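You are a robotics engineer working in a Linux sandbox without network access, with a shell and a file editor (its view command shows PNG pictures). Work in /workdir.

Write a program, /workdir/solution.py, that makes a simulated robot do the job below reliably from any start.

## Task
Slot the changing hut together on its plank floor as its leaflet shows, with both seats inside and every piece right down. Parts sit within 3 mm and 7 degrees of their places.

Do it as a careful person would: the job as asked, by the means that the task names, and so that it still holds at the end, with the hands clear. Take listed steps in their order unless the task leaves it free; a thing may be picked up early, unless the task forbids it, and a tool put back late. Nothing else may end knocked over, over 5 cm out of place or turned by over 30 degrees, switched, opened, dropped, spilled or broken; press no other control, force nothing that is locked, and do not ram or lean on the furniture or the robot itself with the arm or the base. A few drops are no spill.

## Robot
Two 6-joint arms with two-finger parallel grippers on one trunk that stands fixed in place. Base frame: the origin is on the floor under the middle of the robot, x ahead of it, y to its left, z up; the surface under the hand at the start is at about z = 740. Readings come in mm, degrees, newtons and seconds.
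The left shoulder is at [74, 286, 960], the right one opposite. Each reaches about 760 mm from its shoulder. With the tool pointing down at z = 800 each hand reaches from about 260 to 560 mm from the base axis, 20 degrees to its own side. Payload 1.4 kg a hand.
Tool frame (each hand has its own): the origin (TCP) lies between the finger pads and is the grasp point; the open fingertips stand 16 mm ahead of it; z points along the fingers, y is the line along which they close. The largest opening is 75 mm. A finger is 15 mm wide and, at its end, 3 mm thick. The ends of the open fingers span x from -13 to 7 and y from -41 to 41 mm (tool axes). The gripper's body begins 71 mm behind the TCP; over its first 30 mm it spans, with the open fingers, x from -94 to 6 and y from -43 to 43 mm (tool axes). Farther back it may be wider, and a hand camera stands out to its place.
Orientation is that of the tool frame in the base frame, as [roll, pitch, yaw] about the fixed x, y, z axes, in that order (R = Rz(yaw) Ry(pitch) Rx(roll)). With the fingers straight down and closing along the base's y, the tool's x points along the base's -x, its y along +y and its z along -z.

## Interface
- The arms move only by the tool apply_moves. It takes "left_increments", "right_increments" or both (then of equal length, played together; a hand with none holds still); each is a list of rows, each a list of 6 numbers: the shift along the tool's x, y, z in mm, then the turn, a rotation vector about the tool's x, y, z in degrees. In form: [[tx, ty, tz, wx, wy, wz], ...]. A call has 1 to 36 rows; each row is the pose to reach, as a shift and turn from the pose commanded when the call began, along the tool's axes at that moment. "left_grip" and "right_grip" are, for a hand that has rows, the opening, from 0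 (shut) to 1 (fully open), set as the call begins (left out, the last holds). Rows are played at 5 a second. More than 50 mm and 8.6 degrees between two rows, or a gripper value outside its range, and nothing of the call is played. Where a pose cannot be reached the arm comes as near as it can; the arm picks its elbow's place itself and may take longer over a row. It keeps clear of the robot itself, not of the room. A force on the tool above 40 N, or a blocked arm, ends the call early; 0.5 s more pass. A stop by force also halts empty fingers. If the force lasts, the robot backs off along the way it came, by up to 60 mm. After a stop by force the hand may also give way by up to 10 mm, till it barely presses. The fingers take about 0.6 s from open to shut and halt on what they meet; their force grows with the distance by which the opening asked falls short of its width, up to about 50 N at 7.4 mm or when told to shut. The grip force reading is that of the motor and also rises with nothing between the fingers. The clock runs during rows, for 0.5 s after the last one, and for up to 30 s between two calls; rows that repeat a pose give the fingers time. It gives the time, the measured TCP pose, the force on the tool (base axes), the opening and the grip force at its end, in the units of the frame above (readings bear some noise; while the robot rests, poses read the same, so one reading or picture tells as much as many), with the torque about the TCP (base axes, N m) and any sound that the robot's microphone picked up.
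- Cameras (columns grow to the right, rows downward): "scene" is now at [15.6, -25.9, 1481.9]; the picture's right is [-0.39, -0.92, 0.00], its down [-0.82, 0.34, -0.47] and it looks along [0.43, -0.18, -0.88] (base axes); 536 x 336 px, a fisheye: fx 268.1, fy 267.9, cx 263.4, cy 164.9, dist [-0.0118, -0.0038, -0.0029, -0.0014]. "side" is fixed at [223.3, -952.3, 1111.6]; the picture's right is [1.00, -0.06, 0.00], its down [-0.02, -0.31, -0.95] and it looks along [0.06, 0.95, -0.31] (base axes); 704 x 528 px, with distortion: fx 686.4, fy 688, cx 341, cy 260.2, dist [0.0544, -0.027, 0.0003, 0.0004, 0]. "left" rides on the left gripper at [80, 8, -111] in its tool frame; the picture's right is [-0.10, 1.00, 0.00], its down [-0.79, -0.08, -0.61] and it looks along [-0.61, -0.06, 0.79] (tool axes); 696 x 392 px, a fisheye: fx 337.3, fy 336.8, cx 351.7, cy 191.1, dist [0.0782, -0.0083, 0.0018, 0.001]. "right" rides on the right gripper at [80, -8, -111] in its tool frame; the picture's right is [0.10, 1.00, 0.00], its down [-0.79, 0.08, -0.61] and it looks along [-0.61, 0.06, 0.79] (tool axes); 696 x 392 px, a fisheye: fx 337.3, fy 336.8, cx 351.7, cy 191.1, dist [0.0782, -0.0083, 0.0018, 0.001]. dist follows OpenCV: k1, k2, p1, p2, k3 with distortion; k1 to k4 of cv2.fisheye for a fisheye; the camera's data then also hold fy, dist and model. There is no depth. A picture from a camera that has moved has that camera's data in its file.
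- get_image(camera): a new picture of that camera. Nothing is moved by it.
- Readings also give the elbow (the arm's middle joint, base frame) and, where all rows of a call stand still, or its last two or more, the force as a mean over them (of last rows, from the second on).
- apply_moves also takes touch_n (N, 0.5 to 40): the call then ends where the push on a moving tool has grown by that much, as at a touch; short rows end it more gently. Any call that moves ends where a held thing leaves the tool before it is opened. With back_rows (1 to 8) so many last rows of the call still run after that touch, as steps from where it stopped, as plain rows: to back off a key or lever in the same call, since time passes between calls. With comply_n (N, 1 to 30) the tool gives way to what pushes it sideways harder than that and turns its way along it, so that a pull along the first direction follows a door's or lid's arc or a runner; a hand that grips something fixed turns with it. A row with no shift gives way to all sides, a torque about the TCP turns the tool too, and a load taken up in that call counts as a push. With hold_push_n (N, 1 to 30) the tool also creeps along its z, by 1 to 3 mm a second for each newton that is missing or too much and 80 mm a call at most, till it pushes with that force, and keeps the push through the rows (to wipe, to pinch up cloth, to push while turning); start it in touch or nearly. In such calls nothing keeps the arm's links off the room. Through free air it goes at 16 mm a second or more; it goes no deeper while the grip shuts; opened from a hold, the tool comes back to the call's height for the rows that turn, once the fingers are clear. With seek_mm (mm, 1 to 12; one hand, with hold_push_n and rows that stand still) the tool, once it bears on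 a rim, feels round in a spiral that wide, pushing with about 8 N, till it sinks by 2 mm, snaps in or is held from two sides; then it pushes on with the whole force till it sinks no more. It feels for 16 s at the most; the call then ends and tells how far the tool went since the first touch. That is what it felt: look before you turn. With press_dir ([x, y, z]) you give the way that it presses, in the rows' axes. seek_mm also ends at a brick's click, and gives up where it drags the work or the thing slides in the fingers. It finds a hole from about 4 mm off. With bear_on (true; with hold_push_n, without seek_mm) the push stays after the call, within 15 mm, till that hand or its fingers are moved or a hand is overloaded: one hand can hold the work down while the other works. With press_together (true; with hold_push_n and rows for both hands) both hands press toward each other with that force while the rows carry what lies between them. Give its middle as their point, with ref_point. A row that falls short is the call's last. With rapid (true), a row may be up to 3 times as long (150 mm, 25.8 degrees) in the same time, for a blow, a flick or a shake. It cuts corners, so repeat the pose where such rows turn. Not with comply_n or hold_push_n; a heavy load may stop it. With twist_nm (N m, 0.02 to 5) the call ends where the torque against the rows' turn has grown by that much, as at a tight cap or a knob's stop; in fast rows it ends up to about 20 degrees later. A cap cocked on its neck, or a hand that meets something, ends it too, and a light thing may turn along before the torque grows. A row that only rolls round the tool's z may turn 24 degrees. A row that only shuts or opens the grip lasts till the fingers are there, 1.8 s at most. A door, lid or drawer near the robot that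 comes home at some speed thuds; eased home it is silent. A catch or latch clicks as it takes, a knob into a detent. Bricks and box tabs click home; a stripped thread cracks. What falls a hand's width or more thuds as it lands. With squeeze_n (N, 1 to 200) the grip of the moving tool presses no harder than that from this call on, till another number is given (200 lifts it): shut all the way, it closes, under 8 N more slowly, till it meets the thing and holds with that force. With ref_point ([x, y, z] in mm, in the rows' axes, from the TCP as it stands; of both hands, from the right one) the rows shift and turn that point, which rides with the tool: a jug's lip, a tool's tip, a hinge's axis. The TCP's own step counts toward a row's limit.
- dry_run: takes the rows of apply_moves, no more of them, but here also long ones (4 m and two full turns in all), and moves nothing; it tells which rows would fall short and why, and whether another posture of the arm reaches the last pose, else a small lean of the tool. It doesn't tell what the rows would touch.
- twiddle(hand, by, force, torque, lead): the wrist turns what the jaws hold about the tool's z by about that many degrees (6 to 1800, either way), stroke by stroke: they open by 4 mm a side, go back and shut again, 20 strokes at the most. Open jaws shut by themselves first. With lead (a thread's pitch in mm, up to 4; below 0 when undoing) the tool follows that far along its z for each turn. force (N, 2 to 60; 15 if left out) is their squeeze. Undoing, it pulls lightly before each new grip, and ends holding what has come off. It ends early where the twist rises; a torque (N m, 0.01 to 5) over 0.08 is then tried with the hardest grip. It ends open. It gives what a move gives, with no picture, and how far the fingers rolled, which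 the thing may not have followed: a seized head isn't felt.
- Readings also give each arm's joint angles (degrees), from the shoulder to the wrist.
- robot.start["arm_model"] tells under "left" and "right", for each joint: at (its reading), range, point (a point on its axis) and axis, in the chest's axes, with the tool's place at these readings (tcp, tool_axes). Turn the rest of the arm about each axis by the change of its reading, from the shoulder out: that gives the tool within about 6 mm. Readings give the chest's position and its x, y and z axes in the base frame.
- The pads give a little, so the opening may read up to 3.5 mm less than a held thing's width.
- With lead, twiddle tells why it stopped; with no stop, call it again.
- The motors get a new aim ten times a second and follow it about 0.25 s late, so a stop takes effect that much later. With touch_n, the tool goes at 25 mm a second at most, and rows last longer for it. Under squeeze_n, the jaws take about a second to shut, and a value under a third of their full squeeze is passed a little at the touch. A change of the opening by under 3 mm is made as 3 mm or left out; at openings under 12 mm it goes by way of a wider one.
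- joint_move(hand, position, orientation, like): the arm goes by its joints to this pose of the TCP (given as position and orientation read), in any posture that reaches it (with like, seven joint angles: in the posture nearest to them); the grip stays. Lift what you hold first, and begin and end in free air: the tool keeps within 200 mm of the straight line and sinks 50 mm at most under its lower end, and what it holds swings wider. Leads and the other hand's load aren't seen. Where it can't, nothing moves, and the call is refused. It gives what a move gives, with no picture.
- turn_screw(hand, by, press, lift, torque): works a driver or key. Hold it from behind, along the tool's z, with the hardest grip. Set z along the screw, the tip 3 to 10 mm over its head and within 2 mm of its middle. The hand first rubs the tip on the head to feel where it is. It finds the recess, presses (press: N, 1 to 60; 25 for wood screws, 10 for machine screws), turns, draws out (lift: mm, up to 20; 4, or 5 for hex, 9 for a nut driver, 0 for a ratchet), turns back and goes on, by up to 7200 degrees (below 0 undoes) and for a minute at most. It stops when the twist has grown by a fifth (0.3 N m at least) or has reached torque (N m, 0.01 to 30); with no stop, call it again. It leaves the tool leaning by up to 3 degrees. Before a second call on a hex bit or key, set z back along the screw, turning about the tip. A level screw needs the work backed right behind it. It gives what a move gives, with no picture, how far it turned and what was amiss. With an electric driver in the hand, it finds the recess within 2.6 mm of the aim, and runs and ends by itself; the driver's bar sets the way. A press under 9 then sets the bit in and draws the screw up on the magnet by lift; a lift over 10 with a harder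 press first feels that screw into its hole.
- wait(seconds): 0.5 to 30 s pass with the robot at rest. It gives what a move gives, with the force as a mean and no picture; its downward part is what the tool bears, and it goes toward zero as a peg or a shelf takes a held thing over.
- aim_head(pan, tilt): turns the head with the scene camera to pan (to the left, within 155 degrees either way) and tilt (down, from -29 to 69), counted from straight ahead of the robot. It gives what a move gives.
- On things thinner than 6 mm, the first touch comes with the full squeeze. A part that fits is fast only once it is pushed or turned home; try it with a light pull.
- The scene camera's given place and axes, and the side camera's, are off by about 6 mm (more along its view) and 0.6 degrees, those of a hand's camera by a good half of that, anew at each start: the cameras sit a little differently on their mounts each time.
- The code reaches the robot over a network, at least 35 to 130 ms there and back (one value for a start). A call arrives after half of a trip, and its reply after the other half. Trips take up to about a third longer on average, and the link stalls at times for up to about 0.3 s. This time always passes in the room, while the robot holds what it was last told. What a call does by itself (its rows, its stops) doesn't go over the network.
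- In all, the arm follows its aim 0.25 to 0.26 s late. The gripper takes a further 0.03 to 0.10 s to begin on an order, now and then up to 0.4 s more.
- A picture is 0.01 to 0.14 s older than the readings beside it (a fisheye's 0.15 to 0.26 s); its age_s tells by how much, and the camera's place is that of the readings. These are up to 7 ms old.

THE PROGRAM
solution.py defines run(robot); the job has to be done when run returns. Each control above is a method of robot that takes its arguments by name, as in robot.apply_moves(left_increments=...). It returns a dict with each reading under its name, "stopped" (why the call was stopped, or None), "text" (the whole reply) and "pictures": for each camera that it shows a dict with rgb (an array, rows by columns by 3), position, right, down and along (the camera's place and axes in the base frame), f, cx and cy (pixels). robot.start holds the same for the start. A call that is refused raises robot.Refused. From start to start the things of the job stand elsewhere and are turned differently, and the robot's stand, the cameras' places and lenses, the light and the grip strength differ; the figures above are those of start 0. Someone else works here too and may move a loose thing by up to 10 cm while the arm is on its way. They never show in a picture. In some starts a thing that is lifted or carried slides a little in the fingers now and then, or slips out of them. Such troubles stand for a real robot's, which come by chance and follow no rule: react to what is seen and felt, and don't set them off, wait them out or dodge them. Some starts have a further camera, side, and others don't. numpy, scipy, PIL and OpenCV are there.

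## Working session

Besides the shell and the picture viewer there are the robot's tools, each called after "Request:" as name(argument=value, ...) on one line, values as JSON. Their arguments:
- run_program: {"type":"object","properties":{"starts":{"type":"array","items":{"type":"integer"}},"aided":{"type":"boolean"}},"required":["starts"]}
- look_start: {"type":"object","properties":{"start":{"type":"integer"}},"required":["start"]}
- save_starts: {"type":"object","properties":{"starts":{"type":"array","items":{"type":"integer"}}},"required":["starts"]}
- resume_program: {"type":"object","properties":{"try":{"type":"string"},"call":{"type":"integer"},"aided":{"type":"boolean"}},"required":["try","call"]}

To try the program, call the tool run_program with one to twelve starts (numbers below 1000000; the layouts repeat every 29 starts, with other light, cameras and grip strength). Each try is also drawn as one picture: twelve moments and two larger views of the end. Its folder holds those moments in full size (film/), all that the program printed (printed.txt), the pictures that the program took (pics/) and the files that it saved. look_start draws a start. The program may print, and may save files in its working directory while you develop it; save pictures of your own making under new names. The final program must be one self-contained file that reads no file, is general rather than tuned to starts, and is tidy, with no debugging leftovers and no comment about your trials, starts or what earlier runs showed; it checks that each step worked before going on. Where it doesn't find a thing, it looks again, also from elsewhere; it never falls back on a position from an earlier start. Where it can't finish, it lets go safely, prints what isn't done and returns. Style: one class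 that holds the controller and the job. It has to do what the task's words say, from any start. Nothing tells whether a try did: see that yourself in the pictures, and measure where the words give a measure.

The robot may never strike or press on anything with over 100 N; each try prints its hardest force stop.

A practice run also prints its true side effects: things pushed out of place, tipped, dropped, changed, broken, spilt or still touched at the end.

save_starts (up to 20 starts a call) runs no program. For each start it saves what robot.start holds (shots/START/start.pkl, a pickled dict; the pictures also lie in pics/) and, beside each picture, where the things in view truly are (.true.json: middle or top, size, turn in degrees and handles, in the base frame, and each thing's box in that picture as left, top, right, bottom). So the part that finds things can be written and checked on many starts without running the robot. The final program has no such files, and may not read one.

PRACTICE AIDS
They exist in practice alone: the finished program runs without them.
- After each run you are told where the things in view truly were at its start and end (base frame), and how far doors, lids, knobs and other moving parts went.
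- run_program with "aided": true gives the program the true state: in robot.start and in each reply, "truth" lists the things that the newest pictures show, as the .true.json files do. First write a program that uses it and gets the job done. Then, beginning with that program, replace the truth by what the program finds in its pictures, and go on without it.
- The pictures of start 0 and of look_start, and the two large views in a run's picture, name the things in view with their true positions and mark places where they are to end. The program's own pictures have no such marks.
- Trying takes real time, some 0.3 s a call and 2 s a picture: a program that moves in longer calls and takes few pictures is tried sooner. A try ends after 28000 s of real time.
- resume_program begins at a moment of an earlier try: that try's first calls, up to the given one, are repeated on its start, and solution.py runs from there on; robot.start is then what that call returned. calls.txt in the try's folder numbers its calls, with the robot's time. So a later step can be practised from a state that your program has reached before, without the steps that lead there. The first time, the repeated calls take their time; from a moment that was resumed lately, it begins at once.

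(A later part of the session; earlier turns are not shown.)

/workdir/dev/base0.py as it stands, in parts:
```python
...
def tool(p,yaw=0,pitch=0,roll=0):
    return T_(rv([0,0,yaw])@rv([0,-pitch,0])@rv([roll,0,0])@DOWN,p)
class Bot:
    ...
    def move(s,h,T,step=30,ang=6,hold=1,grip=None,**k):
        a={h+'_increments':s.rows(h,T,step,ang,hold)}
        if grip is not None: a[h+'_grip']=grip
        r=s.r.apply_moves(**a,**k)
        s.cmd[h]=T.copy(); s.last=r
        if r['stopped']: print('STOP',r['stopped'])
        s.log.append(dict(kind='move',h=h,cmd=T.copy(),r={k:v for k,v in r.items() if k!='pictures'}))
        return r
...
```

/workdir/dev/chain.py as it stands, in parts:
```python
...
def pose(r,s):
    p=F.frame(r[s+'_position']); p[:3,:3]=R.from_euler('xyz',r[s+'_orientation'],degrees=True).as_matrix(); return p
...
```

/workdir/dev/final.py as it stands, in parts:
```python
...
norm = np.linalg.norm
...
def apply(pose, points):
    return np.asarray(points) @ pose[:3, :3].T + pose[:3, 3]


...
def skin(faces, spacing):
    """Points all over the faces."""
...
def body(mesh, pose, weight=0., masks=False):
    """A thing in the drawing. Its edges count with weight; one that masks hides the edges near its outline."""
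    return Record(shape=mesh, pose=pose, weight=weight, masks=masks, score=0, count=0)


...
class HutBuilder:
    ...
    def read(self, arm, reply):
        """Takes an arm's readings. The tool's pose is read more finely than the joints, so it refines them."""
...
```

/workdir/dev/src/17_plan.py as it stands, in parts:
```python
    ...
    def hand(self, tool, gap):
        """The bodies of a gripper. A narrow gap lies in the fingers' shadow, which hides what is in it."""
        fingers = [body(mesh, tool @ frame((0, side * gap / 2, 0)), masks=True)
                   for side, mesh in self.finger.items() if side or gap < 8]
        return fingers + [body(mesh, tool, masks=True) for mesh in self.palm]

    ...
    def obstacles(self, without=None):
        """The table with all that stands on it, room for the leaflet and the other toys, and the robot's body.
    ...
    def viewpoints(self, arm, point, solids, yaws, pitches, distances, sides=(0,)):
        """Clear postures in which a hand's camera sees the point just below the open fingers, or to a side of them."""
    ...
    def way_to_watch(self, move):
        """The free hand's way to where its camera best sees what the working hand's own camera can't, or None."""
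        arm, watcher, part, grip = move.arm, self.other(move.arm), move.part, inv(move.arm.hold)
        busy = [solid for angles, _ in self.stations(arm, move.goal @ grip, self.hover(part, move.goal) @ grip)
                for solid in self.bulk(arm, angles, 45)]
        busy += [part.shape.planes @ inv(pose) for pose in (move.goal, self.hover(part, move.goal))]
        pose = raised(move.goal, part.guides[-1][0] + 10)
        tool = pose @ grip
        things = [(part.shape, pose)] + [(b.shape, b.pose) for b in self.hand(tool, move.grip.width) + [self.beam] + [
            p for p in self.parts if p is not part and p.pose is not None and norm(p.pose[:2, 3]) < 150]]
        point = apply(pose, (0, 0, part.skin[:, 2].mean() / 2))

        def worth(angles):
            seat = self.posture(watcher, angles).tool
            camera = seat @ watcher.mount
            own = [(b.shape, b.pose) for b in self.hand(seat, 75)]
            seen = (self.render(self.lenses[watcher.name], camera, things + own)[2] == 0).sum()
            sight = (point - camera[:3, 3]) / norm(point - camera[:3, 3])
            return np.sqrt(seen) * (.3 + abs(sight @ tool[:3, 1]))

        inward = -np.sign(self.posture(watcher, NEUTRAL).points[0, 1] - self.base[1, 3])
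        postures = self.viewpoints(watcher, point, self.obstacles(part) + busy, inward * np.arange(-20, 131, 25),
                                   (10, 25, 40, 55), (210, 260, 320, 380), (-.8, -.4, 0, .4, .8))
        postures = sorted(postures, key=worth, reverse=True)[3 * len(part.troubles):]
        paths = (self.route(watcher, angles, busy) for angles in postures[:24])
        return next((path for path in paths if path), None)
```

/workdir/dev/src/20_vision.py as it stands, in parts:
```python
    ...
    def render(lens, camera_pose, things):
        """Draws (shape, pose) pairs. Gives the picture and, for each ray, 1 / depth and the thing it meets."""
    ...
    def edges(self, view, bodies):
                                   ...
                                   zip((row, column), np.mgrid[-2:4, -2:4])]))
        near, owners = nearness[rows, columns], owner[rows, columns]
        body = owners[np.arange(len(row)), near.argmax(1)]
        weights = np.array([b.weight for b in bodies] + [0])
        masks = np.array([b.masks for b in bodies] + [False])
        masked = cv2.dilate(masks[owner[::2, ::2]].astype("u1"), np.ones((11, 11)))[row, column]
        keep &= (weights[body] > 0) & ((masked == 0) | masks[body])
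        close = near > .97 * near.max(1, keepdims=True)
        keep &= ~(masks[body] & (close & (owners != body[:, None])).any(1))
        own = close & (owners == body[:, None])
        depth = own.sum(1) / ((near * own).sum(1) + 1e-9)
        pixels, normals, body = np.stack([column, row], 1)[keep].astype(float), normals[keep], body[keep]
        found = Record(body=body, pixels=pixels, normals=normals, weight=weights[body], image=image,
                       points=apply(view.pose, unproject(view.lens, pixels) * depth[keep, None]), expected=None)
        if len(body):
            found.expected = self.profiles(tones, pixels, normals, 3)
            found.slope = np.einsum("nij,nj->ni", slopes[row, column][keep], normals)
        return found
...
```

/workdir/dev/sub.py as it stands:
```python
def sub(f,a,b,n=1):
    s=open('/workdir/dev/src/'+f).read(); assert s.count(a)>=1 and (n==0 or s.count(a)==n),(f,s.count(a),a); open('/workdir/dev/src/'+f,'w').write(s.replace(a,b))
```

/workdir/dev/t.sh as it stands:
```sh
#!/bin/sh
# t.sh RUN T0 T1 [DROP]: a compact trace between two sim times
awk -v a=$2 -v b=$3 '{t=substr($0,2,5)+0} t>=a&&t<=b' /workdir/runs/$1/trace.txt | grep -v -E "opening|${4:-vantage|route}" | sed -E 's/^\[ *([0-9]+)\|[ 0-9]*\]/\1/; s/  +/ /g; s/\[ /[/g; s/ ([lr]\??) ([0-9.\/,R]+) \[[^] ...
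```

View /tmp/v.png

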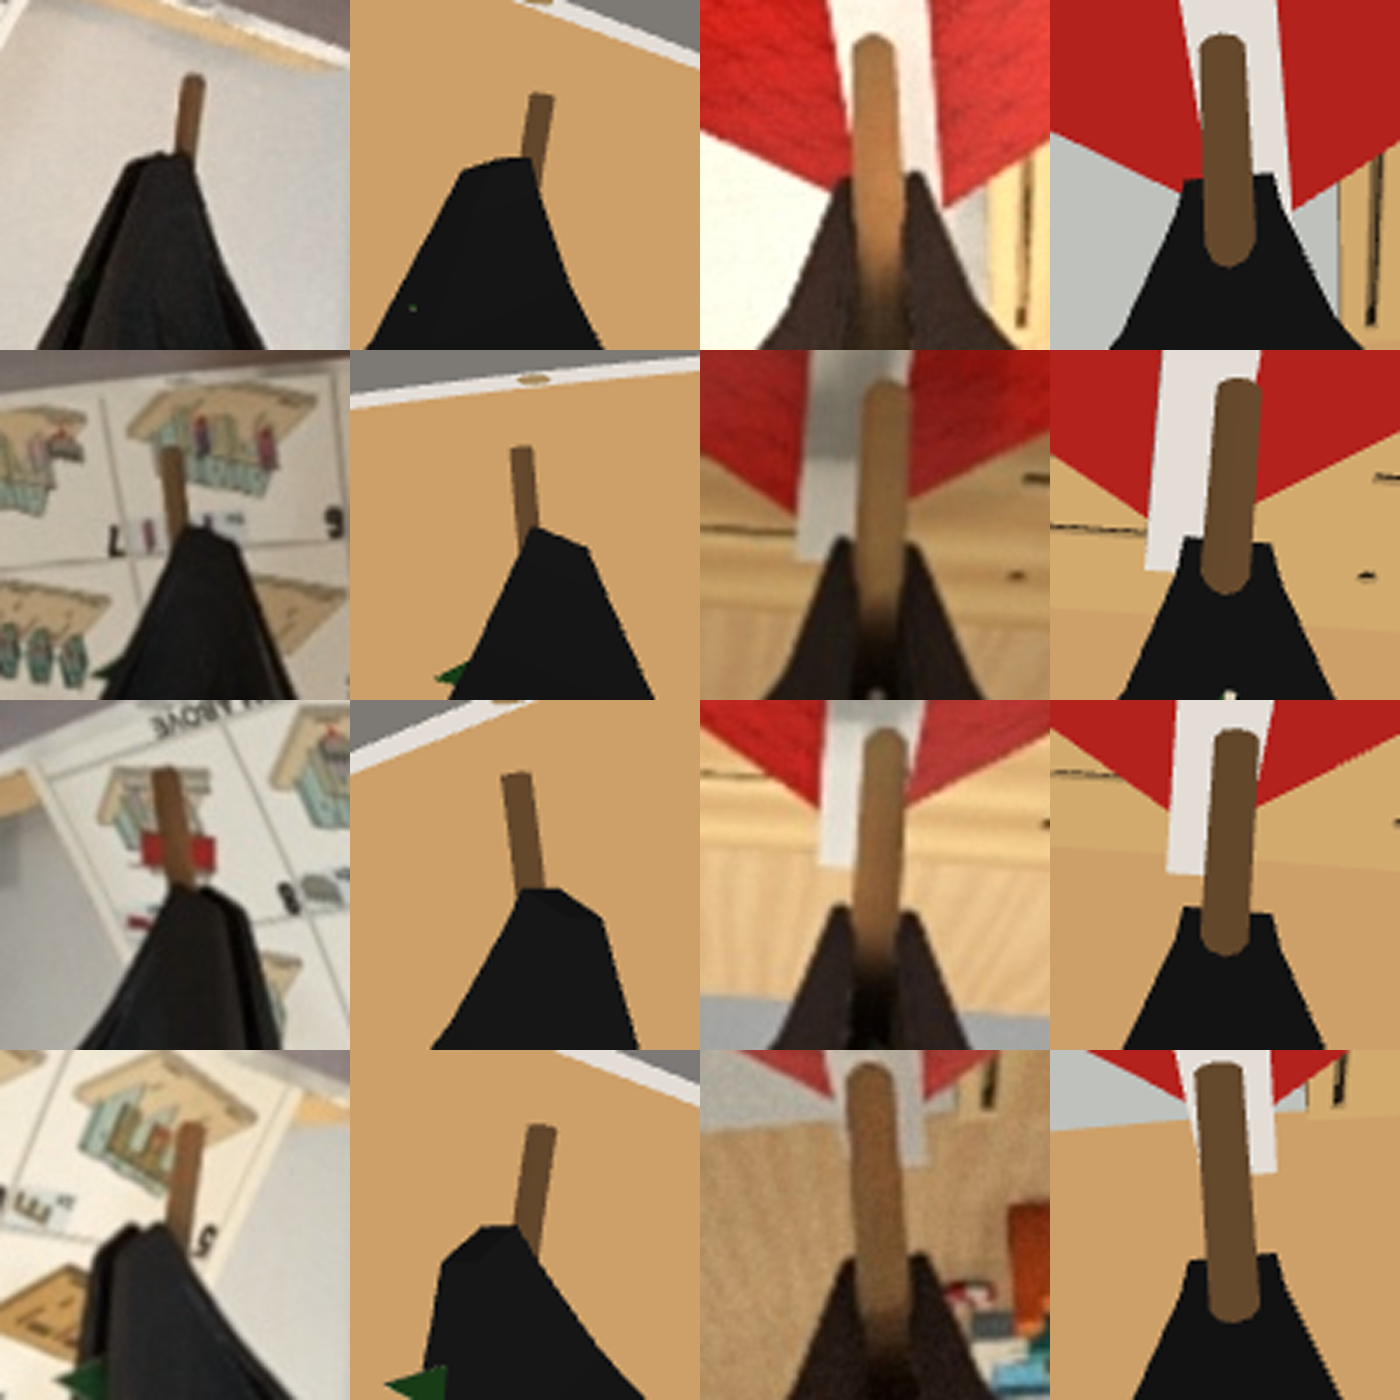

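```bash
cd /workdir; python3 - <<'E'
import sys; sys.path.insert(0,'dev')
from sub import sub
sub('20_vision.py','''        keep &= ~(masks[body] & (close & (owners != body[:, None])).any(1))
''','''        keep &= ~(close & masks[owners] & (weights[owners] == 0)).any(1)        # where a finger meets its piece
''')
E
dev/build.sh; dev/t.sh 029_start70 1140 1232 'vantage|route' 200; echo; dev/t.sh 029_start88 1470 1565 'vantage|route' 200
```

```text
1152 look#376 c429 r .81/63,.00/0 l? 1.00/59,.00/0 | .71/326 moved [-2.3 1.3 -1.6 .4 .1 .6] togoal [1.7 -.2 -48.5 3.1 -.4 -179.3]
1152 look#377 c431 r .82/62,.00/0,R0.55/211 l 1.00/67,.00/0,R0.99/113 | .86/95 inhand [5.6 -.1 3.7 .1 -.8 -.2] togoal [-2.8 -1.8 25.4 -.1 -1.1 .3]
1157 glide c432 e65 off [-1.2 2.4 -1.0] togoal [-3.3 -1.4 26.9 -.3 -.1 0]
1160 glide c433 e69 off [-.5 2.3 -1.9] togoal [-2.3 -.7 3.0 -.3 -.1 .1]
1160 look#380 c435 r .87/63,.00/0 l? 1.00/53,.00/0 | .60/394 moved [-2.8 .9 -.6 -.2 -.3 -.4] togoal [1.4 -.1 -48.5 2.6 -.1 -179.7]
1168 TROUBLE The flag: the roof has moved.
1169 shut c437 gap 4.7
1183 look#385 c441 r .83/276,1.00/16 l? 1.00/54,.00/0 | .70/400 moved [2.5 -.5 .6 0 -.2 -.1] togoal [1.3 -.1 -48.5 2.3 -.2 -179.8]
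1183 look#386 c443 r .83/278,.94/17,R0.66/205 l 1.00/58,.00/0,R0.73/198 | 1.00/63 inhand [-3.3 0 -.9 .1 .5 -.1] togoal [-3.0 .4 6.7 -.2 .2 .2]
1188 look#388 c446 r .83/271,1.00/13 l? 1.00/53,.00/0 | .68/433 moved [-.2 -.4 -.1 -.1 .1 -.1] togoal [1.3 0 -48.5 2.5 -.1 -179.8]
1188 look#389 c448 r .84/279,.87/15,R0.69/208 l 1.00/53,.00/0,R0.65/220 | 1.00/46 inhand [-.7 0 0 0 .5 0] togoal [-2.9 .2 -2.3 -.4 .7 .1]
1188 centre
1193 look#391 c451 r .83/276,1.00/14 l? 1.00/53,.00/0 | .71/441 moved [.7 -.7 -.2 .2 .1 0] togoal [1.4 -.2 -48.5 2.6 -.3 -179.8]
1193 look#392 c453 r .84/282,.88/16,R0.71/207 l 1.00/53,.00/0,R0.72/226 | 1.00/47 inhand [-.3 0 .4 0 -.2 0] togoal [-3.0 .1 -2.2 -.1 0 -.4]
1198 look#394 c456 r .83/279,1.00/14 l? 1.00/53,.00/0 | .71/442 moved [1.8 -.2 0 0 0 .1] togoal [1.4 -.2 -48.5 2.6 -.3 -179.8]
1198 look#395 c458 r .84/276,.94/16,R0.68/209 l 1.00/52,.00/0,R0.75/212 | 1.00/44 inhand [-.5 0 .3 0 .8 0] togoal [-3.3 -.5 -2.0 -.1 .8 -.1]
1203 look#397 c461 r .82/276,1.00/14 l? 1.00/52,.00/0 | .73/418 moved [.4 -.6 -.1 0 .1 -.1] togoal [1.5 -.2 -48.5 2.7 -.4 -179.8]
1203 look#398 c463 r .82/280,.88/16,R0.68/208 l 1.00/52,.00/0,R0.82/186 | 1.00/44 inhand [-.4 0 .1 0 .5 0] togoal [-3.4 -.3 -1.7 -.1 .5 .1]
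1211 glide c466 e74 off [-.7 .7 -5.0]
1211 look#402 c468 r .82/271,.93/15 l? 1.00/48,.00/0 | .75/372 moved [-.1 .3 0 .1 -.2 .1] togoal [1.3 -.3 -48.5 2.5 -.6 -179.8]
1211 look#403 c470 r .82/277,.82/17,R0.71/205 l 1.00/56,.00/0,R0.77/151 | .98/96 moved [.3 0 -.5 .1 3.3 -.4] togoal [-3.4 0 -2.1 0 3.8 -.3]
1220 FIND flag
1232 look#408 c475 r .99/581,.00/0,R0.90/230 | .95/55 moved [1.2 -1.5 2.1 -2.1 -.1 -.9] togoal [-1.3 -2.4 -.1 -2.1 3.7 -1.2]
1232 DONE flag 204 floor [.7 -.5 0 0 0 .3]

1476 look#451 c519 r .76/63,.00/0 l? .73/56,.00/0 | .76/344 moved [4.9 -1.0 -.9 -.3 .5 .7] togoal [1.6 .1 -48.5 .1 -1.9 .6]
1476 look#452 c521 r .81/59,.00/0,R0.71/212 l .78/59,.00/0,R0.85/134 | .81/98 inhand [5.9 .4 2.9 -.1 -1.1 .2] togoal [-7.1 -1.1 24.0 -.1 -.9 .9]
1481 glide c522 e40 off [.6 .2 2.4] togoal [-1.1 .5 30.4 0 -.2 .1]
1484 glide c523 e48 off [-.2 .3 -5.1] togoal [-.3 -.6 -.1 -.5 0 .1]
1484 look#455 c525 r? .82/60,.00/0 l? .75/52,.00/0 | .72/432 moved [4.6 -.8 -.1 .2 .3 -.2] togoal [1.4 .2 -48.5 .3 -1.6 .4]
1492 TROUBLE The flag: the roof has moved.
1494 shut c527 gap 4.4
1506 look#460 c531 r .84/274,1.00/15 l? .73/51,.00/0 | .71/435 moved [-3.0 .5 .5 -.1 .2 0] togoal [1.2 .1 -48.5 .2 -1.4 .4]
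1513 TROUBLE The flag: the roof has moved.
1514 shut c533 gap 4.4
1532 look#466 c538 r .77/221,.00/0,R0.00/0 l .89/441,.98/131,R0.05/85 | 1.00/69 inhand [-6.3 -.2 -2.4 -.1 -1.1 .2] togoal [-4.7 -3.3 34.9 0 -.8 -.6]
1535 glide c539 e136 off [-1.4 -.2 -.3] togoal [-4.1 -1.7 27.4 -.2 .1 -.3]
1538 glide c540 e137 off [1.2 .8 .4] togoal [.1 1.7 5.4 .5 -.6 -.1]
1538 look#469 c542 r .76/203,.00/0,R0.00/0 l .82/546,.95/106,R0.00/68 | .98/56 inhand [0 0 -.4 0 0 0] togoal [0 1.7 5.7 .6 -.6 -.1]
1543 look#471 c545 r .76/202,.00/0,R0.00/0 l .82/595,.97/104,R0.00/67 | .98/47 inhand [0 0 -.2 0 .1 .1] togoal [.3 1.9 .3 .5 -.3 -.1]
1550 glide c548 e143 off [-2.1 -1.0 -3.0]
1550 look#475 c550 r .76/216,.00/0,R0.00/0 l .75/563,1.00/106,R0.70/43 | .96/101 moved [.2 -.7 -1.3 -.5 .2 .5] togoal [.1 2.1 -.6 .1 -.1 .5]
1558 FIND flag
1564 look#479 c554 l 1.00/319,.97/438,R0.75/157 | .77/39 moved [-1.2 -2.8 .2 -1.7 1.3 3.7] togoal [-1.1 -.7 -.4 -1.6 1.1 4.2]
1564 PLAN c554 roof right final=True cost 2.3 w14 from [27.7 -3.8 125.2] y90 p46 r0 to [30.7 2.3 126.9] y90 p45 r0
```

```bash
cd /workdir; dev/t.sh 029_start78 1090 1262 'vantage|route' 200; cat dev/rf.py; cat dev/ends.py
```

```text
1098 look#342 c391 r .82/556,.97/148,R0.46/116 l .71/653,1.00/55,R0.00/0 | .85/33 inhand [-2.3 .1 1.5 -.1 2.0 0] togoal [1.0 -2.6 28.2 -.8 2.3 -.1]
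1102 glide c392 e108 off [-2.3 .2 -3.1] togoal [-1.3 -2.6 24.9 -.5 .3 -.1]
1105 glide c393 e109 off [-2.2 .2 6.3] togoal [-.8 -2.5 11.2 -.4 .3 -.1]
1105 look#345 c395 r .82/551,.97/150,R0.45/118 l .87/748,.98/47,R0.00/0 | .87/30 inhand [-2.0 -.1 1.1 -.1 2.9 0] togoal [.4 -3.1 11.3 -.3 3.3 -.3]
1110 glide c397 e107 off [-.1 -.7 -1.5] togoal [.5 -3.5 26.3 -.8 3.4 -.4]
1112 glide c398 e108 off [-2.3 -.1 -3.4] togoal [-.9 -2.7 24.6 -.6 .3 0]
1112 look#349 c400 r .81/555,.98/151,R0.45/118 l .86/599,1.00/57,R0.00/0 | .86/35 inhand [1.1 0 .2 0 -2.0 0] togoal [-.4 -2.0 24.3 -.6 -1.7 0]
1116 glide c401 e107 off [-1.0 1.1 -1.7] togoal [-2.4 .7 26.2 -.3 -.1 -.1]
1120 glide c402 e109 off [-.7 .9 6.1] togoal [-1.7 1.0 11.1 -.3 -.2 .1]
1120 look#352 c404 r .82/549,.96/155,R0.45/116 l .86/736,1.00/43,R0.00/0 | .85/34 inhand [.6 -.1 -.6 -.2 -.8 .1] togoal [-3.3 .9 11.0 -.2 -1.1 .3]
1125 glide c406 e107 off [-.6 .5 -1.9] togoal [-4.3 .1 25.9 -.5 -1.1 .4]
1126 glide c407 e108 off [-2.0 1.0 -2.2] togoal [-2.0 -2.2 25.7 -.3 0 .1]
1126 look#356 c409 r .82/548,.97/150,R0.44/119 l .87/630,1.00/52,R0.00/0 | .91/33 inhand [.2 0 -.2 0 0 0] togoal [-2.3 -1.9 25.8 -.2 .1 .1]
1130 glide c410 e108 off [-.5 .6 -1.3] togoal [-.3 -.3 26.7 -.1 0 .1]
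1133 glide c411 e109 off [.8 .4 -1.3] togoal [.8 1.1 3.7 .1 -.2 .1]
1133 look#359 c413 r .83/546,.97/152,R0.42/119 l .85/755,1.00/42,R0.00/0 | .84/19 inhand [0 -.1 -.8 .1 -.8 -.1] togoal [1.4 .3 4.5 0 -1.0 0]
1137 look#361 c416 r .83/545,.97/151,R0.45/116 l .85/789,.98/41,R0.00/0 | .75/16 inhand [-.2 .1 .5 0 1.0 0] togoal [1.6 .4 .2 0 .2 .1]
1145 glide c419 e105 off [.2 .2 -2.1]
1145 look#365 c421 r .83/569,.97/146,R0.46/116 l .89/715,.95/84,R0.38/8 | .97/77 moved [.1 -.3 .5 -.8 4.4 .1] togoal [1.7 .2 .8 -.8 4.6 .2]
1153 FIND flag
1159 look#369 c425 l .96/359,.96/442,R0.66/186 | .79/39 moved [-2.1 -2.1 -.2 -1.2 -.4 -4.4] togoal [-.4 -1.9 .8 -2.2 4.2 -4.1]
1159 PLAN c425 flag right final=True cost 1.0 w6 from [-55.6 286.2 25.6] y83 p46 r4 to [30.2 -1.2 151.2] y90 p42 r0
1174 look#373 c429 r .74/289,.00/0,R0.00/0 | .96/51 moved [-.1 1.3 0 .8 0 -.1] togoal [-285.5 -86.2 -135.4 -1.4 4.1 -4.2]
1178 glide c430 e63 off [.6 -1.5 -3.9]
1180 glide c431 e58 off [-.5 -2.5 -2.7]
1182 glide c432 e62 off [1.0 -1.2 -5.3]
1185 glide c433 e58 off [-1.0 -2.2 -2.1]
1189 shut c434 gap 5.2
1190 shut c435 gap 5.0
1193 glide c437 e57 off [-1.0 -2.4 -7.6] togoal [-283.6 -88.4 -115.0 -2.1 3.6 -4.2]
1212 look#385 c442 l 1.00/172,.00/0 r .88/187,1.00/10 | .79/378 moved [.9 .4 0 -.2 .4 -.2] togoal [1.9 .1 -48.5 3.6 .1 -180.0]
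1212 look#386 c444 l 1.00/176,.00/0,R0.62/193 r .87/185,.81/16,R0.97/179 | .93/71 inhand [-1.0 -.1 1.3 -.4 -.7 .1] togoal [5.2 1.1 27.2 -.8 -.3 -.7]
1216 glide c445 e65 off [0 -1.6 -4.4] togoal [.9 -.5 23.6 -.7 -.2 -.1]
1219 glide c446 e70 off [.4 -.7 -3.0] togoal [.7 .1 2.1 -.4 -.1 -.1]
1219 look#389 c448 l 1.00/169,.00/0 r .89/190,1.00/13 | .76/410 moved [-1.1 -.3 -.2 .1 0 0] togoal [1.9 0 -48.5 3.5 0 -179.9]
1219 look#390 c450 l 1.00/173,.00/0,R0.56/174 r .87/193,1.00/25,R0.92/214 | .96/51 inhand [.4 0 -.6 -.1 -1.1 0] togoal [-.7 .2 2.5 -.5 1.0 .1]
1224 look#392 c453 l 1.00/165,.00/0 r .90/187,1.00/13 | .76/415 moved [3.2 -.2 -.1 .1 0 0] togoal [1.9 0 -48.5 3.6 -.1 -179.9]
1224 look#393 c455 l 1.00/176,.00/0,R0.57/177 r .90/190,1.00/23,R0.90/226 | .93/45 inhand [-.4 0 -.3 -.1 -1.5 0] togoal [-1.6 .3 .7 -.4 2.6 .1]
1224 centre
1230 look#395 c458 l 1.00/173,.00/0 r .89/198,1.00/26 | .80/421 moved [.1 .2 -.4 0 .4 0] togoal [2.3 0 -48.4 4.3 0 -179.9]
1230 look#396 c460 l 1.00/175,.00/0,R0.57/179 r .89/206,1.00/38,R1.00/228 | .82/44 inhand [-2.3 0 -1.0 -.2 -1.1 0] togoal [.1 .1 3.1 -.3 1.6 0]
1235 look#398 c463 l 1.00/173,.00/0 r .89/203,1.00/32 | .78/430 moved [-3.3 0 0 0 0 0] togoal [2.3 0 -48.4 4.3 0 -179.9]
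1235 look#399 c465 l 1.00/173,.00/0,R0.57/185 r .89/214,1.00/41,R1.00/230 | .80/44 inhand [.7 0 -.2 0 -1.8 .1] togoal [-.3 .1 3.0 -.4 2.3 .1]
1244 glide c468 e62 off [.8 -1.8 -4.5]
1244 look#403 c470 l 1.00/169,.00/0 r .90/191,1.00/41 | .78/381 moved [-.2 -.3 -.4 .2 0 -.1] togoal [2.4 -.2 -48.4 -4.4 .4 179.9]
1244 look#404 c472 l 1.00/169,.00/0,R0.58/187 r .90/203,1.00/49,R1.00/173 | .97/97 moved [.2 .1 -5.2 .7 .7 .5] togoal [-.3 0 -1.6 .4 3.0 .5]
1253 FIND flag
1259 look#408 c476 r .95/580,.00/0,R0.90/240 | .93/55 moved [1.4 -2.3 1.8 -2.4 .4 -.4] togoal [0 -2.4 0 -2.0 3.4 .3]
1259 DONE flag 212 floor [.4 -.9 0 0 0 -.2]
# rf.py RUN...: the roof's offset from its place (board axes) in the states before the looks since it was first there
import sys,pickle
exec(open('/workdir/dev/final.py').read())
np.set_printoptions(precision=1, suppress=True, linewidth=200, floatmode="fixed")
for run in sys.argv[1:]:
    L=pickle.load(open(f'/workdir/runs/{run}/log.pkl','rb')); last=None; print(run)
    for i,e in list(enumerate(L['log']))+[(9999,dict(kind='look',state=L['end'],part=[]))]:
        if e['kind']!='look': continue
        pose,loose,seen,goals=e['state']['parts'][-2]
        if pose is None or loose or any(a['part']==[11] for a in e['state']['arms']): continue
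        d=min((difference(g,pose) for g in goals),key=norm); s=str(d[[0,1,2,5]])
        if last is None or np.abs(d-last).max()>.25: print('  ',i,d,'floor',six(e['state']['parts'][0][0])[[0,1,5]]); last=d
# ends.py NNN...: how far each piece's middle and turn ended from its place, by the program's own estimate
import sys,glob
exec(open('dev/vis.py').read().split("if __name__")[0])
P=leaflet_steps()
for n in sys.argv[1:]:
  for d in sorted(glob.glob(f'runs/{n}_*')):
    try: L=load(d[5:])
    except Exception: continue
    s=d[5:]
    for p,(pose,loose,seen,goals) in list(zip(P,L['end']['parts']))[1:]:
        if pose is None: s+=' -'; continue
        c=(p.skin.min(0)+p.skin.max(0))/2
        g=min(goals,key=lambda g:norm(difference(g,pose)))
        v=apply(pose,c)-apply(g,c); t=difference(g,pose)[3:]
        s+=f" {p.name[:2]}{norm(v):.1f}/{norm(t):.0f}"
    print(s)
```

```bash
cd /workdir; sed -i 's/a\[.part.\]==\[11\]/a["part"]==[12]/' dev/rf.py; python3 dev/rf.py 029_start78 029_start70 029_start88 029_start61 029_start75; cat runs/029_start78/printed.txt | tail -30 | cut -c1-250
```

```text
029_start78
   326 [ 0.5 -1.0  0.0  0.1  0.2 -0.0] floor [ 0.2  0.6 -0.1]
   331 [ 0.0 -0.6 -0.8  0.1  0.1  0.2] floor [ 0.2  0.7 -0.1]
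   386 [-0.4  0.2 -0.7 -0.3 -0.1  0.0] floor [ 0.1  0.3 -0.1]
   390 [-0.1 -0.9 -0.9 -0.2 -0.0  0.0] floor [-0.0  0.3 -0.1]
   393 [ 0.2  2.3 -1.0 -0.3  0.0  0.0] floor [ 0.0  0.4 -0.1]
   396 [-0.1  2.4 -1.4 -0.7  0.0  0.1] floor [ 0.2  0.5 -0.1]
   399 [-0.1 -0.9 -1.4 -0.8  0.0  0.0] floor [ 0.2  0.5 -0.1]
   404 [ 0.2 -1.0 -1.8 -0.8  0.2 -0.0] floor [ 0.2  0.3 -0.1]
029_start70
   333 [-0.6 -0.7 -0.1  0.3  0.4  0.0] floor [-0.2 -1.1  0.2]
   338 [-0.2 -0.9 -0.8  0.1 -0.1  0.1] floor [ 0.0 -1.2  0.2]
   377 [-1.5 -3.2 -2.4  0.0  0.3  0.7] floor [-0.5 -1.6  0.2]
   385 [-2.3 -6.0 -3.0  0.3  0.1  0.3] floor [-0.6 -1.6  0.2]
   386 [-1.9 -3.6 -2.4  0.5  0.1  0.2] floor [-0.6 -1.5  0.2]
   389 [-1.5 -3.9 -2.5  0.4  0.0  0.2] floor [-0.5 -1.4  0.2]
   392 [-0.9 -3.2 -2.7  0.4  0.2  0.1] floor [-0.4 -1.4  0.2]
   395 [-0.7 -1.4 -2.7  0.3  0.2  0.2] floor [-0.3 -1.3  0.2]
   398 [-0.2 -1.0 -2.8  0.3  0.3  0.1] floor [-0.3 -1.3  0.2]
   403 [-0.6 -1.1 -2.8  0.4  0.4  0.2] floor [-0.2 -1.3  0.2]
029_start88
   408 [-3.3  0.3 -0.5 -0.1 -0.3  0.1] floor [0.5 1.2 0.0]
   413 [-1.5  0.9 -1.2 -0.4 -0.4 -0.0] floor [0.6 1.3 0.0]
   452 [-2.6 -4.0 -2.1  0.1 -0.1  0.6] floor [0.3 1.3 0.0]
   460 [-3.3 -8.5 -2.2  0.4 -0.3  0.4] floor [0.2 1.3 0.1]
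   466 [-2.8 -5.5 -1.7  0.6 -0.2  0.4] floor [0.2 1.3 0.1]
   496 [-1.6 -0.7 -1.2 -0.2  0.0 -0.0] floor [0.5 1.4 0.0]
   501 [-1.2 -0.3 -0.9 -0.5 -0.4  0.3] floor [0.7 1.3 0.0]
   514 [-0.6 -1.8 -1.0 -0.1 -0.6  0.1] floor [0.3 1.1 0.1]
   518 [-1.6 -1.8 -0.8 -0.1 -0.6 -0.1] floor [0.4 1.1 0.1]
   521 [-2.5 -0.6 -0.8  0.0 -0.7  0.0] floor [0.4 0.9 0.1]
   526 [-1.7  0.8 -0.7  0.0 -0.6  0.0] floor [0.4 0.7 0.1]
029_start61
   353 [-0.7 -0.7 -0.7 -0.5 -0.1 -0.1] floor [-1.4 -0.4 -0.3]
   358 [-0.3 -0.1 -1.2 -0.4  0.0  0.2] floor [-1.2 -0.5 -0.4]
   396 [ 0.2 -0.5 -1.1  0.1 -0.2  0.2] floor [-1.9 -0.6 -0.4]
   400 [-1.1 -4.0 -1.3  0.3 -0.2 -0.1] floor [-1.8 -0.5 -0.4]
   403 [-1.2 -3.0 -1.5  0.4 -0.2 -0.1] floor [-1.9 -0.4 -0.4]
   406 [-1.1 -1.6 -1.5  0.3 -0.2 -0.2] floor [-1.9 -0.4 -0.4]
   415 [-1.4 -1.5 -1.6  0.4 -0.2 -0.3] floor [-1.8 -0.3 -0.4]
   420 [-1.3 -0.5 -1.0  0.4 -0.4 -0.1] floor [-1.8 -0.3 -0.4]
029_start75
   331 [ 0.1 -0.7 -0.7 -0.2  0.1 -0.1] floor [ 0.6  0.3 -0.2]
   348 [-0.2 -1.0 -0.6  0.3 -0.1 -0.0] floor [ 0.5  0.2 -0.2]
   352 [-0.0 -1.4 -0.6  0.3 -0.2  0.1] floor [ 0.3  0.2 -0.3]
   358 [-0.2  0.2 -0.5  0.3 -0.2  0.1] floor [ 0.1  0.1 -0.3]
The hut is built.
```

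```bash
cd /workdir; cat dev/watch.py; cat dev/tab.py; cat dev/mockall.sh; sed -n 1,200p dev/mock.py
```

```text
# watch.py PATTERN [N...]: how well the watcher sees
import re
exec(open('/workdir/dev/seats.py').read().split("def chain")[0])
pat,args=args[0],args[1:]
for n in map(int,args or range(29)):
    w=world(n); out=f"{n} {inv(w.base)[:2,3].round().astype(int)}"
    for p in w.steps:
        if re.search(pat,p.name):
            for k in range(3):
                m=w.plan(p); a=m.arm
                if w.final(p,m.goal): break
                p.pose=m.goal
            pl=w.placing(a,p,m.grip,m.goal)
            a.aim=a.angles=pl.postures[1]; a.part=p; a.hold=inv(m.grip.pose); a.gap=m.grip.width; w.update(a)
            t=time.time(); path=w.way_to_watch(m); t=time.time()-t; o=w.other(a)
            out+=f"  {p.name[:3].upper()} {a.name[0]}{_ang(m.goal@m.grip.pose).split(']')[1].split()[0]}"
            if path is None: out+=" NONE"
            else:
                cam=w.posture(o,path[-1]).tool@o.mount; s=apply(m.goal,p.skin.mean(0))-cam[:3,3]
                things=[(p.shape,m.goal)]+[(b.shape,b.pose) for b in w.hand(m.goal@m.grip.pose,3)+w.hand(w.posture(o,path[-1]).tool,75)+[q for q in w.parts if q is not p]]
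                px=(w.render(w.lenses[o.name],cam,things)[2]==0).sum()//4
                out+=f" f{abs(s@m.goal[:3,1])/norm(s):.2f} d{norm(s):.0f} px{px} {t:.0f}s"
            a.part=None; a.aim=a.angles=PARKED; a.gap=30
        p.pose=p.goals[0]; p.loose=False
    print(out,flush=True)
# tab.py PATTERN [N...]: plans the pieces whose names match, with true places
import re
exec(open('/workdir/dev/seats.py').read().split("def chain")[0])
pat,args=args[0],args[1:]
def chain(w,p,routes=True):
    s=''
    for k in range(4):
        t=time.time()
        try: m=w.plan(p)
        except (Trouble,W['Trouble']) as e: return s+f' NONE({time.time()-t:.0f}s)'
        t=time.time()-t
        final=any(m.goal is g for g in p.goals); a=m.arm
        pl=w.placing(a,p,m.grip,m.goal)
        a.gap=w.opening(a,p,m.grip,m.postures[0]); r1=not routes or w.route(a,m.postures[2]); gap=a.gap
        own=min(w.own_room(w.posture(a,q),gap) for q in m.postures+pl.postures)
        a.aim=a.angles=m.postures[1]; a.part=p; a.hold=inv(m.grip.pose); a.gap=m.grip.width
        r2=not routes or w.route(a,pl.postures[1]); a.part=None; a.aim=a.angles=PARKED
        f=lambda T:''.join(_ang(T).split(']')[1].split()[:3]).replace('r-0','').replace('r0','')
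        s+=f" |{a.name[0]}{'W' if m.grip.width>40 else ''} c{m.cost:.0f} {f(p.pose@m.approach)} e{m.postures[0][2]:.0f}>{'' if final else '['+str(round(np.degrees(np.arccos(m.goal[2,2]))))+']'}{f(m.goal@m.grip.pose)} e{pl.postures[0][2]:.0f}{f' o{own:.0f}' if own<10 else ''}{f' L{p.leeway}' if p.leeway else ''}{'' if r1 else ' NOWAY1'}{'' if r2 else ' NOWAY2'}{f' {t:.0f}s' if t>8 else ''}"
        if final: p.pose=m.goal; p.loose=False; return s
        lie=max(p.lies or [SAME],key=lambda l:l[2,:3]@m.goal[2,:3]); p.pose=flat(*m.goal[:2,3],w.ground(*m.goal[:2,3]),np.degrees(np.arctan2(m.goal[1,0],m.goal[0,0])))@lie if p.lies else m.goal
    return s+' LOOP'
for n in map(int,args or range(29)):
    w=world(n); out=f"{n} {inv(w.base)[:2,3].round().astype(int)}"
    for p in w.steps:
        if re.search(pat,p.name): out+=f"  {p.name[:3].upper()}"+chain(w,p)
        else: p.pose=p.goals[0]; p.loose=False
    print(out,flush=True)
#!/bin/sh
# mockall.sh N...: mock runs, two at a time
cd /workdir
echo "$@" | tr ' ' '\n' | xargs -P2 -I{} sh -c 'timeout 900 python3 dev/mock.py {} > /tmp/mock_{}.out 2>&1'
for n in "$@"; do echo "$n: $(grep -v 'free release' /tmp/mock_$n.out | tail -4 | tr '\n' ' ' | cut -c1-330) hits $(grep -c HIT /tmp/mock/$n/trace.txt)"; done
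# mock.py N [Fx Fy]: runs the program against a simple stand-in for the simulator
import sys,os,json,glob,pickle
os.environ['OMP_NUM_THREADS']='1';os.environ['OPENBLAS_NUM_THREADS']='1'
n=int(sys.argv[1])
W={};exec(open('/workdir/dev/final.py').read(),W)
exec(open('/workdir/dev/final.py').read()+open('/workdir/dev/trace.py').read())
cv2.setNumThreads(1)
def layout(n):
    T={}
    for f in glob.glob(f'/workdir/shots/{n}/pics/*.true.json'):
        for t in list(json.load(open(f)).values())[0] if 'things' not in json.load(open(f)) else json.load(open(f))['things']: T[(t['name'],tuple(t['centre']))]=t
    d=list(T.values()); F=None
    for t in d:
        if t['name']=='plank floor': F=np.array(t['centre'][:2])
    for t in d:
        if F is None and t['name']=='hut work board': F=np.array(t['centre'][:2])+(20,0)
        if F is None and t['name']=='doorway wall': F=np.array(t['centre'][:2])+(-68,245)
    loose=[]
    for t in d:
        if t['name'] in('cabin seat','cabin roof'):
            c=np.array(t['centre'])-(*F,762); h=14 if 'seat' in t['name'] else 30.5
            loose.append((t['name'][6:],flat(*c,t['yaw'])@frame(turn=(t['tilt'],0,0))@frame((0,0,-h))))
    return F,loose
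class Mock:
    mock=True
    class Refused(Exception): pass
    def __init__(s,n):
        s.start=pickle.load(open(f'/workdir/shots/{n}/start.pkl','rb')); s.rng=np.random.default_rng(n)
        F,loose=layout(n)
        if len(sys.argv)>3: F=np.array([float(x) for x in sys.argv[2:4]])
        s.w=w=W['HutBuilder'](s); s.k=k=W['HutBuilder'](s); s.t=0
        w.base=w.beam.pose=flat(-F[0],-F[1],-762) if F[0]<500 else inv(flat(485,F[1]-1,762,-3.4)); k.base=np.eye(4)
        for a in k.arms: a.low=a.low-(3,3,20,2,3,3); a.high=a.high+(3,3,3,2,3,3); a.cmd=k.posture(a,a.angles).read
        for a in w.arms:
            a.errors[:6]=s.rng.normal(0,1.2,6); a.errors[6:12]=(0,.1,.1,.3,.3,0); a.mount=a.mount@frame(s.rng.normal(0,2.5,3),s.rng.normal(0,.2,3)); w.update(a)
        for p in w.parts:
            if p.pose is None:
                i=[i for i,l in enumerate(loose) if l[0]==p.name]
                p.pose=loose.pop(i[0])[1] if i else flat(-38,-245,-16,90) if p.name=='roof' else flat(-150,-120,-16,30)
                if p.name=='seat': p.pose=raised(p.pose,w.ground(*p.pose[:2,3])-apply(p.pose,p.skin)[:,2].min())
        s.homes=[(p.name.split()[-1],q) for p in w.steps for q in p.goals[:1]+([p.pose] if not p.loose else [])]
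        s.head=(0,69); s.worst={}
    def reply(s,stopped=None,text=''):
        r=dict(stopped=stopped,text=text,time=s.t,pictures={})
        for a,b in zip(s.k.arms,s.w.arms):
            T=s.k.posture(a,b.angles).read; q=np.zeros(7); q[JOINTS]=b.angles
            r.update({a.name+'_position':T[:3,3].round(1),a.name+'_orientation':Rotation.from_matrix(T[:3,:3]).as_euler('xyz',degrees=True).round(1),a.name+'_joint angles':q.round(1),a.name+'_finger_gap':b.gap,a.name+'_wrist_force':[0,0,0]})
        return r
    def aim_head(s,pan,tilt): s.head=(pan,tilt); return s.reply()
    def wait(s,seconds): return s.reply()
    def joint_move(s,hand,position,orientation,like):
        a=s.k.arms[hand=='right']; a.cmd=frame(position); a.cmd[:3,:3]=Rotation.from_euler('xyz',orientation,degrees=True).as_matrix(); return s.reply()
    def apply_moves(s,**kw):
        w=s.w; text=''
        for a,b in zip(s.k.arms,w.arms):
            rows=kw.get(a.name+'_increments')
            if rows is None: continue
            assert 1<=len(rows)<=36
            g=kw.get(a.name+'_grip')
            if g is not None:
                assert 0<=g<=1
                b.gap=75*g
                if b.part and g>0:
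                    p=b.part; b.part=None
                    near=[q for nm,q in s.homes if nm==p.name.split()[-1] and norm((q[:3,3]-p.pose[:3,3])*(1,1,.4))<4]
                    if near: p.pose=min((near[0]@flat(0,0,0,t) for t in(0,180)),key=lambda q:norm(difference(q,p.pose)))
                    else:
                        yaw=np.degrees(np.arctan2(p.pose[1,0],p.pose[0,0])); lie=max(p.lies or [SAME],key=lambda l:l[2,:3]@p.pose[2,:3])
                        print('  mock: free release',p.name,six(p.pose)); p.pose=flat(*p.pose[:2,3],w.ground(*p.pose[:2,3]),yaw)@lie
                if g==0 and b.part: b.gap=b.was
                elif g==0:
                    for p in w.steps:
                        P=apply(inv(b.tool)@p.pose,p.skin); m=(P[:,2]<16)&(P[:,2]>-30)&(P[:,0]<6)&(P[:,0]>P[:,2]-22)&(np.abs(P[:,1])<b.was/2+1)
                        if m.sum()>2:
                            h=inv(b.tool)@p.pose; j=np.abs(h[1,:3]).argmax(); y=h[:3,j]*np.sign(h[1,j])
                            h=frame(turn=np.degrees(np.cross(y,(0,1,0))))@h; P=apply(h,p.skin); y0=(P[:,1].max()+P[:,1].min())/2 if p.name!='roof' else h[1,3]
                            b.hold=frame((0,-y0,0))@h; b.part=p; b.gap=(np.ptp(P[:,1]) if p.name!='roof' else 14)-.7
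                b.was=b.gap
            c0=a.cmd; prev=np.eye(4)
            o=w.other(b); solids=[x for i,x in enumerate(w.obstacles(b.part)) if i not in(4,5)]+[x.shape.planes@inv(x.pose) for x in w.hand(o.tool,o.gap)]
            for i,r in enumerate(rows):
                D=frame(r[:3],r[3:]); d=difference(prev,D); prev=D
                if norm(d[:3])>50 or norm(d[3:])>8.6: raise s.Refused(str(d))
                a.cmd=c0@D; a.angles,miss=s.k.solve(a,a.cmd,a.angles)
                if norm(miss)>2: text='hand out of reach'; print('  mock: out of reach',a.angles,miss)
                if i%2==0 and len(rows)>3 and not (b.part and norm(b.part.pose[:2,3]-_T.move.goal[:2,3])<25):
                    po=w.posture(b,a.angles); pts=apply(po.tool,np.vstack([x+(0,sd*b.gap/2,0) for sd,x in w.finger_skin.items()]+[w.palm_skin]))
                    if b.part and rows and norm(d[:3])>12: pts=np.vstack([pts,apply(po.tool@b.hold,b.part.skin)])
                    ds=w.distance(pts,solids)
                    if ds.min()<-1.4: _say('  mock: HIT',a.name,round(ds.min(),1),pts[ds.argmin()],b.part and b.part.name)
            b.angles=a.angles+s.rng.normal(0,.04,6); w.update(b)
            if b.part:
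                p=b.part; near=[q for nm,q in s.homes if nm==p.name.split()[-1] and norm((q[:3,3]-p.pose[:3,3])*(1,1,.2))<3]
                dz=near[0][2,3]-p.pose[2,3] if near else w.ground(*p.pose[:2,3])-apply(p.pose,p.skin)[:,2].min() if p.lies else 0
                if dz>0: b.angles=w.solve(b,raised(b.tool,dz),b.angles)[0]; w.update(b)
            s.t+=.2*len(rows)+.6
        return s.reply(None,text)
    def get_image(s,camera):
        w=s.w; P=dict(s.start['pictures'][camera])
        if camera=='scene':
            given=frame((15,0,1471),(0,0,s.head[0]))@frame(turn=(0,s.head[1],0))@np.array([[0,0,1,0],[-1,0,0,0],[0,-1,0,0],[0,0,0,1.]])
            pose=w.base@given@frame((3,-4,5),(.4,-.4,.3))
        else:
            b=w.arms[camera=='right']; pose=b.tool@b.mount; given=inv(w.base)@pose
        P.update(position=given[:3,3],right=given[:3,0],down=given[:3,1],along=given[:3,2])
        things=[w.board,w.beam]+w.parts+[x for a in w.arms for x in w.hand(a.tool,a.gap)]
        im=w.render(w.lens_of(camera,P),pose,[(x.shape,x.pose) for x in things])[0]
        P['rgb']=np.clip(cv2.GaussianBlur(im.astype('f4'),(0,0),.8)*.85+s.rng.normal(0,2,im.shape),0,255).astype('u1'); s.t+=.1
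        return dict(pictures={camera:P},text='')
if __name__=='__main__':
    d='/tmp/mock/'+'_'.join(sys.argv[1:]); os.makedirs(d,exist_ok=True); os.chdir(d)
    m=Mock(n); run(m)
    print(sys.argv[1:],'sim',round(m.t),'real',round(_time.time()-_T.t0),'pics',len(_T.pics),[p.name for p in m.w.steps if min(norm(q.goals[0][:3,3]-p.pose[:3,3]) for q in m.w.steps if q.name==p.name)>1])
```

```bash
cd /workdir; python3 - <<'E'
s=open('dev/watch.py').read()
s=s.replace('''px=(w.render(w.lenses[o.name],cam,things)[2]==0).sum()//4''','''ow=w.render(w.lenses[o.name],cam,things)[2]; px=(ow==0).sum()//4; fl=(ow==[i for i,t in enumerate(things) if t[0] is w.floor.shape][0]).sum()//4''').replace('px{px}','px{px} fl{fl}')
open('dev/watch.py','w').write(s)
E
(python3 dev/watch.py 'roof|flag' 0 4 7 6 8 2 > /tmp/w0.txt &  python3 dev/watch.py 'roof|flag' 25 10 20 12 14 1 3 > /tmp/w1.txt; wait); cat /tmp/w0.txt /tmp/w1.txt
python3 - <<'E'
import sys; sys.path.insert(0,'/workdir/dev')
from sub import sub
sub('17_plan.py','''        things = [(part.shape, pose)] + [(b.shape, b.pose) for b in self.hand(tool, move.grip.width) + [self.beam] + [
            p for p in self.parts if p is not part and p.pose is not None and norm(p.pose[:2, 3]) < 150]]
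        point = apply(pose, (0, 0, part.skin[:, 2].mean() / 2))
''','''        near = [p for p in self.parts if p is not part and p.pose is not None and norm(p.pose[:2, 3]) < 150]
        things = [(part.shape, pose)] + [(b.shape, b.pose) for b in near + self.hand(tool, move.grip.width) + [self.beam]]
        point = apply(pose, (0, 0, part.skin[:, 2].mean() / 2))
        drop = max(point[2] - 60, 0)        # a high piece is watched from farther off, together with the plank floor
''')
sub('17_plan.py','''            seen = (self.render(self.lenses[watcher.name], camera, things + own)[2] == 0).sum()
            sight = (point - camera[:3, 3]) / norm(point - camera[:3, 3])
            return np.sqrt(seen) * (.3 + abs(sight @ tool[:3, 1]))
''','''            owners = self.render(self.lenses[watcher.name], camera, things + own)[2]
            size, floor = np.sqrt([(owners == 0).sum(), (owners == 1).sum()])
            sight = (point - camera[:3, 3]) / norm(point - camera[:3, 3])
            return size * (.3 + abs(sight @ tool[:3, 1])) * (min(.3 + floor / 250, 1) if part.play else 1)
''')
sub('17_plan.py','''        postures = self.viewpoints(watcher, point, self.obstacles(part) + busy, inward * np.arange(-20, 131, 25),
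                                   (10, 25, 40, 55), (210, 260, 320, 380), (-.8, -.4, 0, .4, .8))
''','''        postures = self.viewpoints(watcher, point - (0, 0, drop), self.obstacles(part) + busy, inward * np.arange(-20, 131, 25),
                                   (10, 25, 40, 55), np.add((210, 260, 320, 380), .8 * drop), (-.8, -.4, 0, .4, .8))
''')
E
dev/build.sh
(python3 dev/watch.py 'roof|flag' 0 4 7 6 8 2 > /tmp/w0.txt &  python3 dev/watch.py 'roof|flag' 25 10 20 12 14 1 3 > /tmp/w1.txt; wait); cat /tmp/w0.txt /tmp/w1.txt
```

```text
0 [ 360 -130]  ROO ry90 f0.79 d386 px12325 fl6510 6s  FLA ry90 f0.93 d322 px107 fl112 6s
4 [360 -80]  ROO ry90 f0.75 d388 px13702 fl10136 7s  FLA ly-90 f0.94 d318 px89 fl106 5s
7 [360 -30]  ROO ry90 f0.70 d388 px13674 fl6381 7s  FLA ly-90 f0.94 d318 px88 fl116 6s
6 [360  20]  ROO ry90 f0.75 d388 px13687 fl9956 6s  FLA ly-90 f0.94 d318 px90 fl104 7s
8 [360  70]  ROO ry90 f0.75 d388 px13674 fl10136 6s  FLA ly-90 f0.94 d318 px89 fl119 6s
2 [410 -80]  ROO ry90 f0.87 d322 px16700 fl3155 6s  FLA ry90 f0.93 d322 px91 fl99 6s
25 [410 -30]  ROO ry90 f0.93 d322 px18948 fl4866 6s  FLA ly-90 f0.76 d256 px200 fl0 6s
10 [ 460 -130]  ROO ry-90 f0.86 d325 px20486 fl6184 6s  FLA ry90 f0.74 d264 px118 fl0 5s
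20 [460 -80]  ROO ry-90 f0.86 d325 px20408 fl6502 5s  FLA ry90 f0.93 d322 px235 fl149 5s
12 [460 -30]  ROO ry-90 f0.94 d262 px25611 fl128 6s  FLA ly-90 f0.96 d258 px329 fl0 6s
14 [460  70]  ROO ry90 f0.94 d262 px26150 fl86 6s  FLA ly-90 f0.76 d256 px240 fl0 6s
1 [485 -81]  ROO ry90 f0.97 d323 px18477 fl1040 7s  FLA ry90 f0.97 d321 px249 fl0 6s
3 [485 -31]  ROO ry90 f0.94 d262 px26078 fl231 5s  FLA ly-90 f0.96 d258 px443 fl0 5s
0 [ 360 -130]  ROO ry90 f0.66 d398 px12642 fl13374 6s  FLA ry90 f0.85 d361 px52 fl14944 6s
4 [360 -80]  ROO ry90 f0.66 d398 px12677 fl13393 6s  FLA ly-90 f0.61 d296 px81 fl14320 5s
7 [360 -30]  ROO ry90 f0.66 d398 px12665 fl13398 6s  FLA ly-90 f0.70 d314 px90 fl13416 6s
6 [360  20]  ROO ry90 f0.90 d348 px16436 fl14215 5s  FLA ly-90 f0.86 d356 px61 fl14816 7s
8 [360  70]  ROO ry90 f0.66 d338 px17761 fl15934 5s  FLA ly-90 f0.93 d316 px100 fl13587 6s
2 [410 -80]  ROO ry90 f0.90 d348 px16447 fl13977 6s  FLA ry90 f0.77 d275 px134 fl9002 6s
25 [410 -30]  ROO ry90 f0.90 d348 px16411 fl14743 7s  FLA ly-90 f0.93 d316 px149 fl13650 8s
10 [ 460 -130]  ROO ry-90 f0.90 d348 px16397 fl13992 6s  FLA ry90 f0.77 d275 px134 fl9043 6s
20 [460 -80]  ROO ry-90 f0.80 d343 px17733 fl14925 6s  FLA ry90 f0.77 d275 px320 fl9137 6s
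12 [460 -30]  ROO ry-90 f0.76 d283 px24143 fl11988 6s  FLA ly-90 f0.98 d269 px335 fl9681 6s
14 [460  70]  ROO ry90 f0.81 d283 px26198 fl16855 6s  FLA ly-90 f0.80 d267 px255 fl9168 6s
1 [485 -81]  ROO ry90 f0.80 d343 px17833 fl15010 6s  FLA ry90 f0.94 d291 px406 fl6715 7s
3 [485 -31]  ROO ry90 f0.81 d283 px26367 fl17622 6s  FLA ly-90 f0.98 d269 px444 fl10138 6s
```

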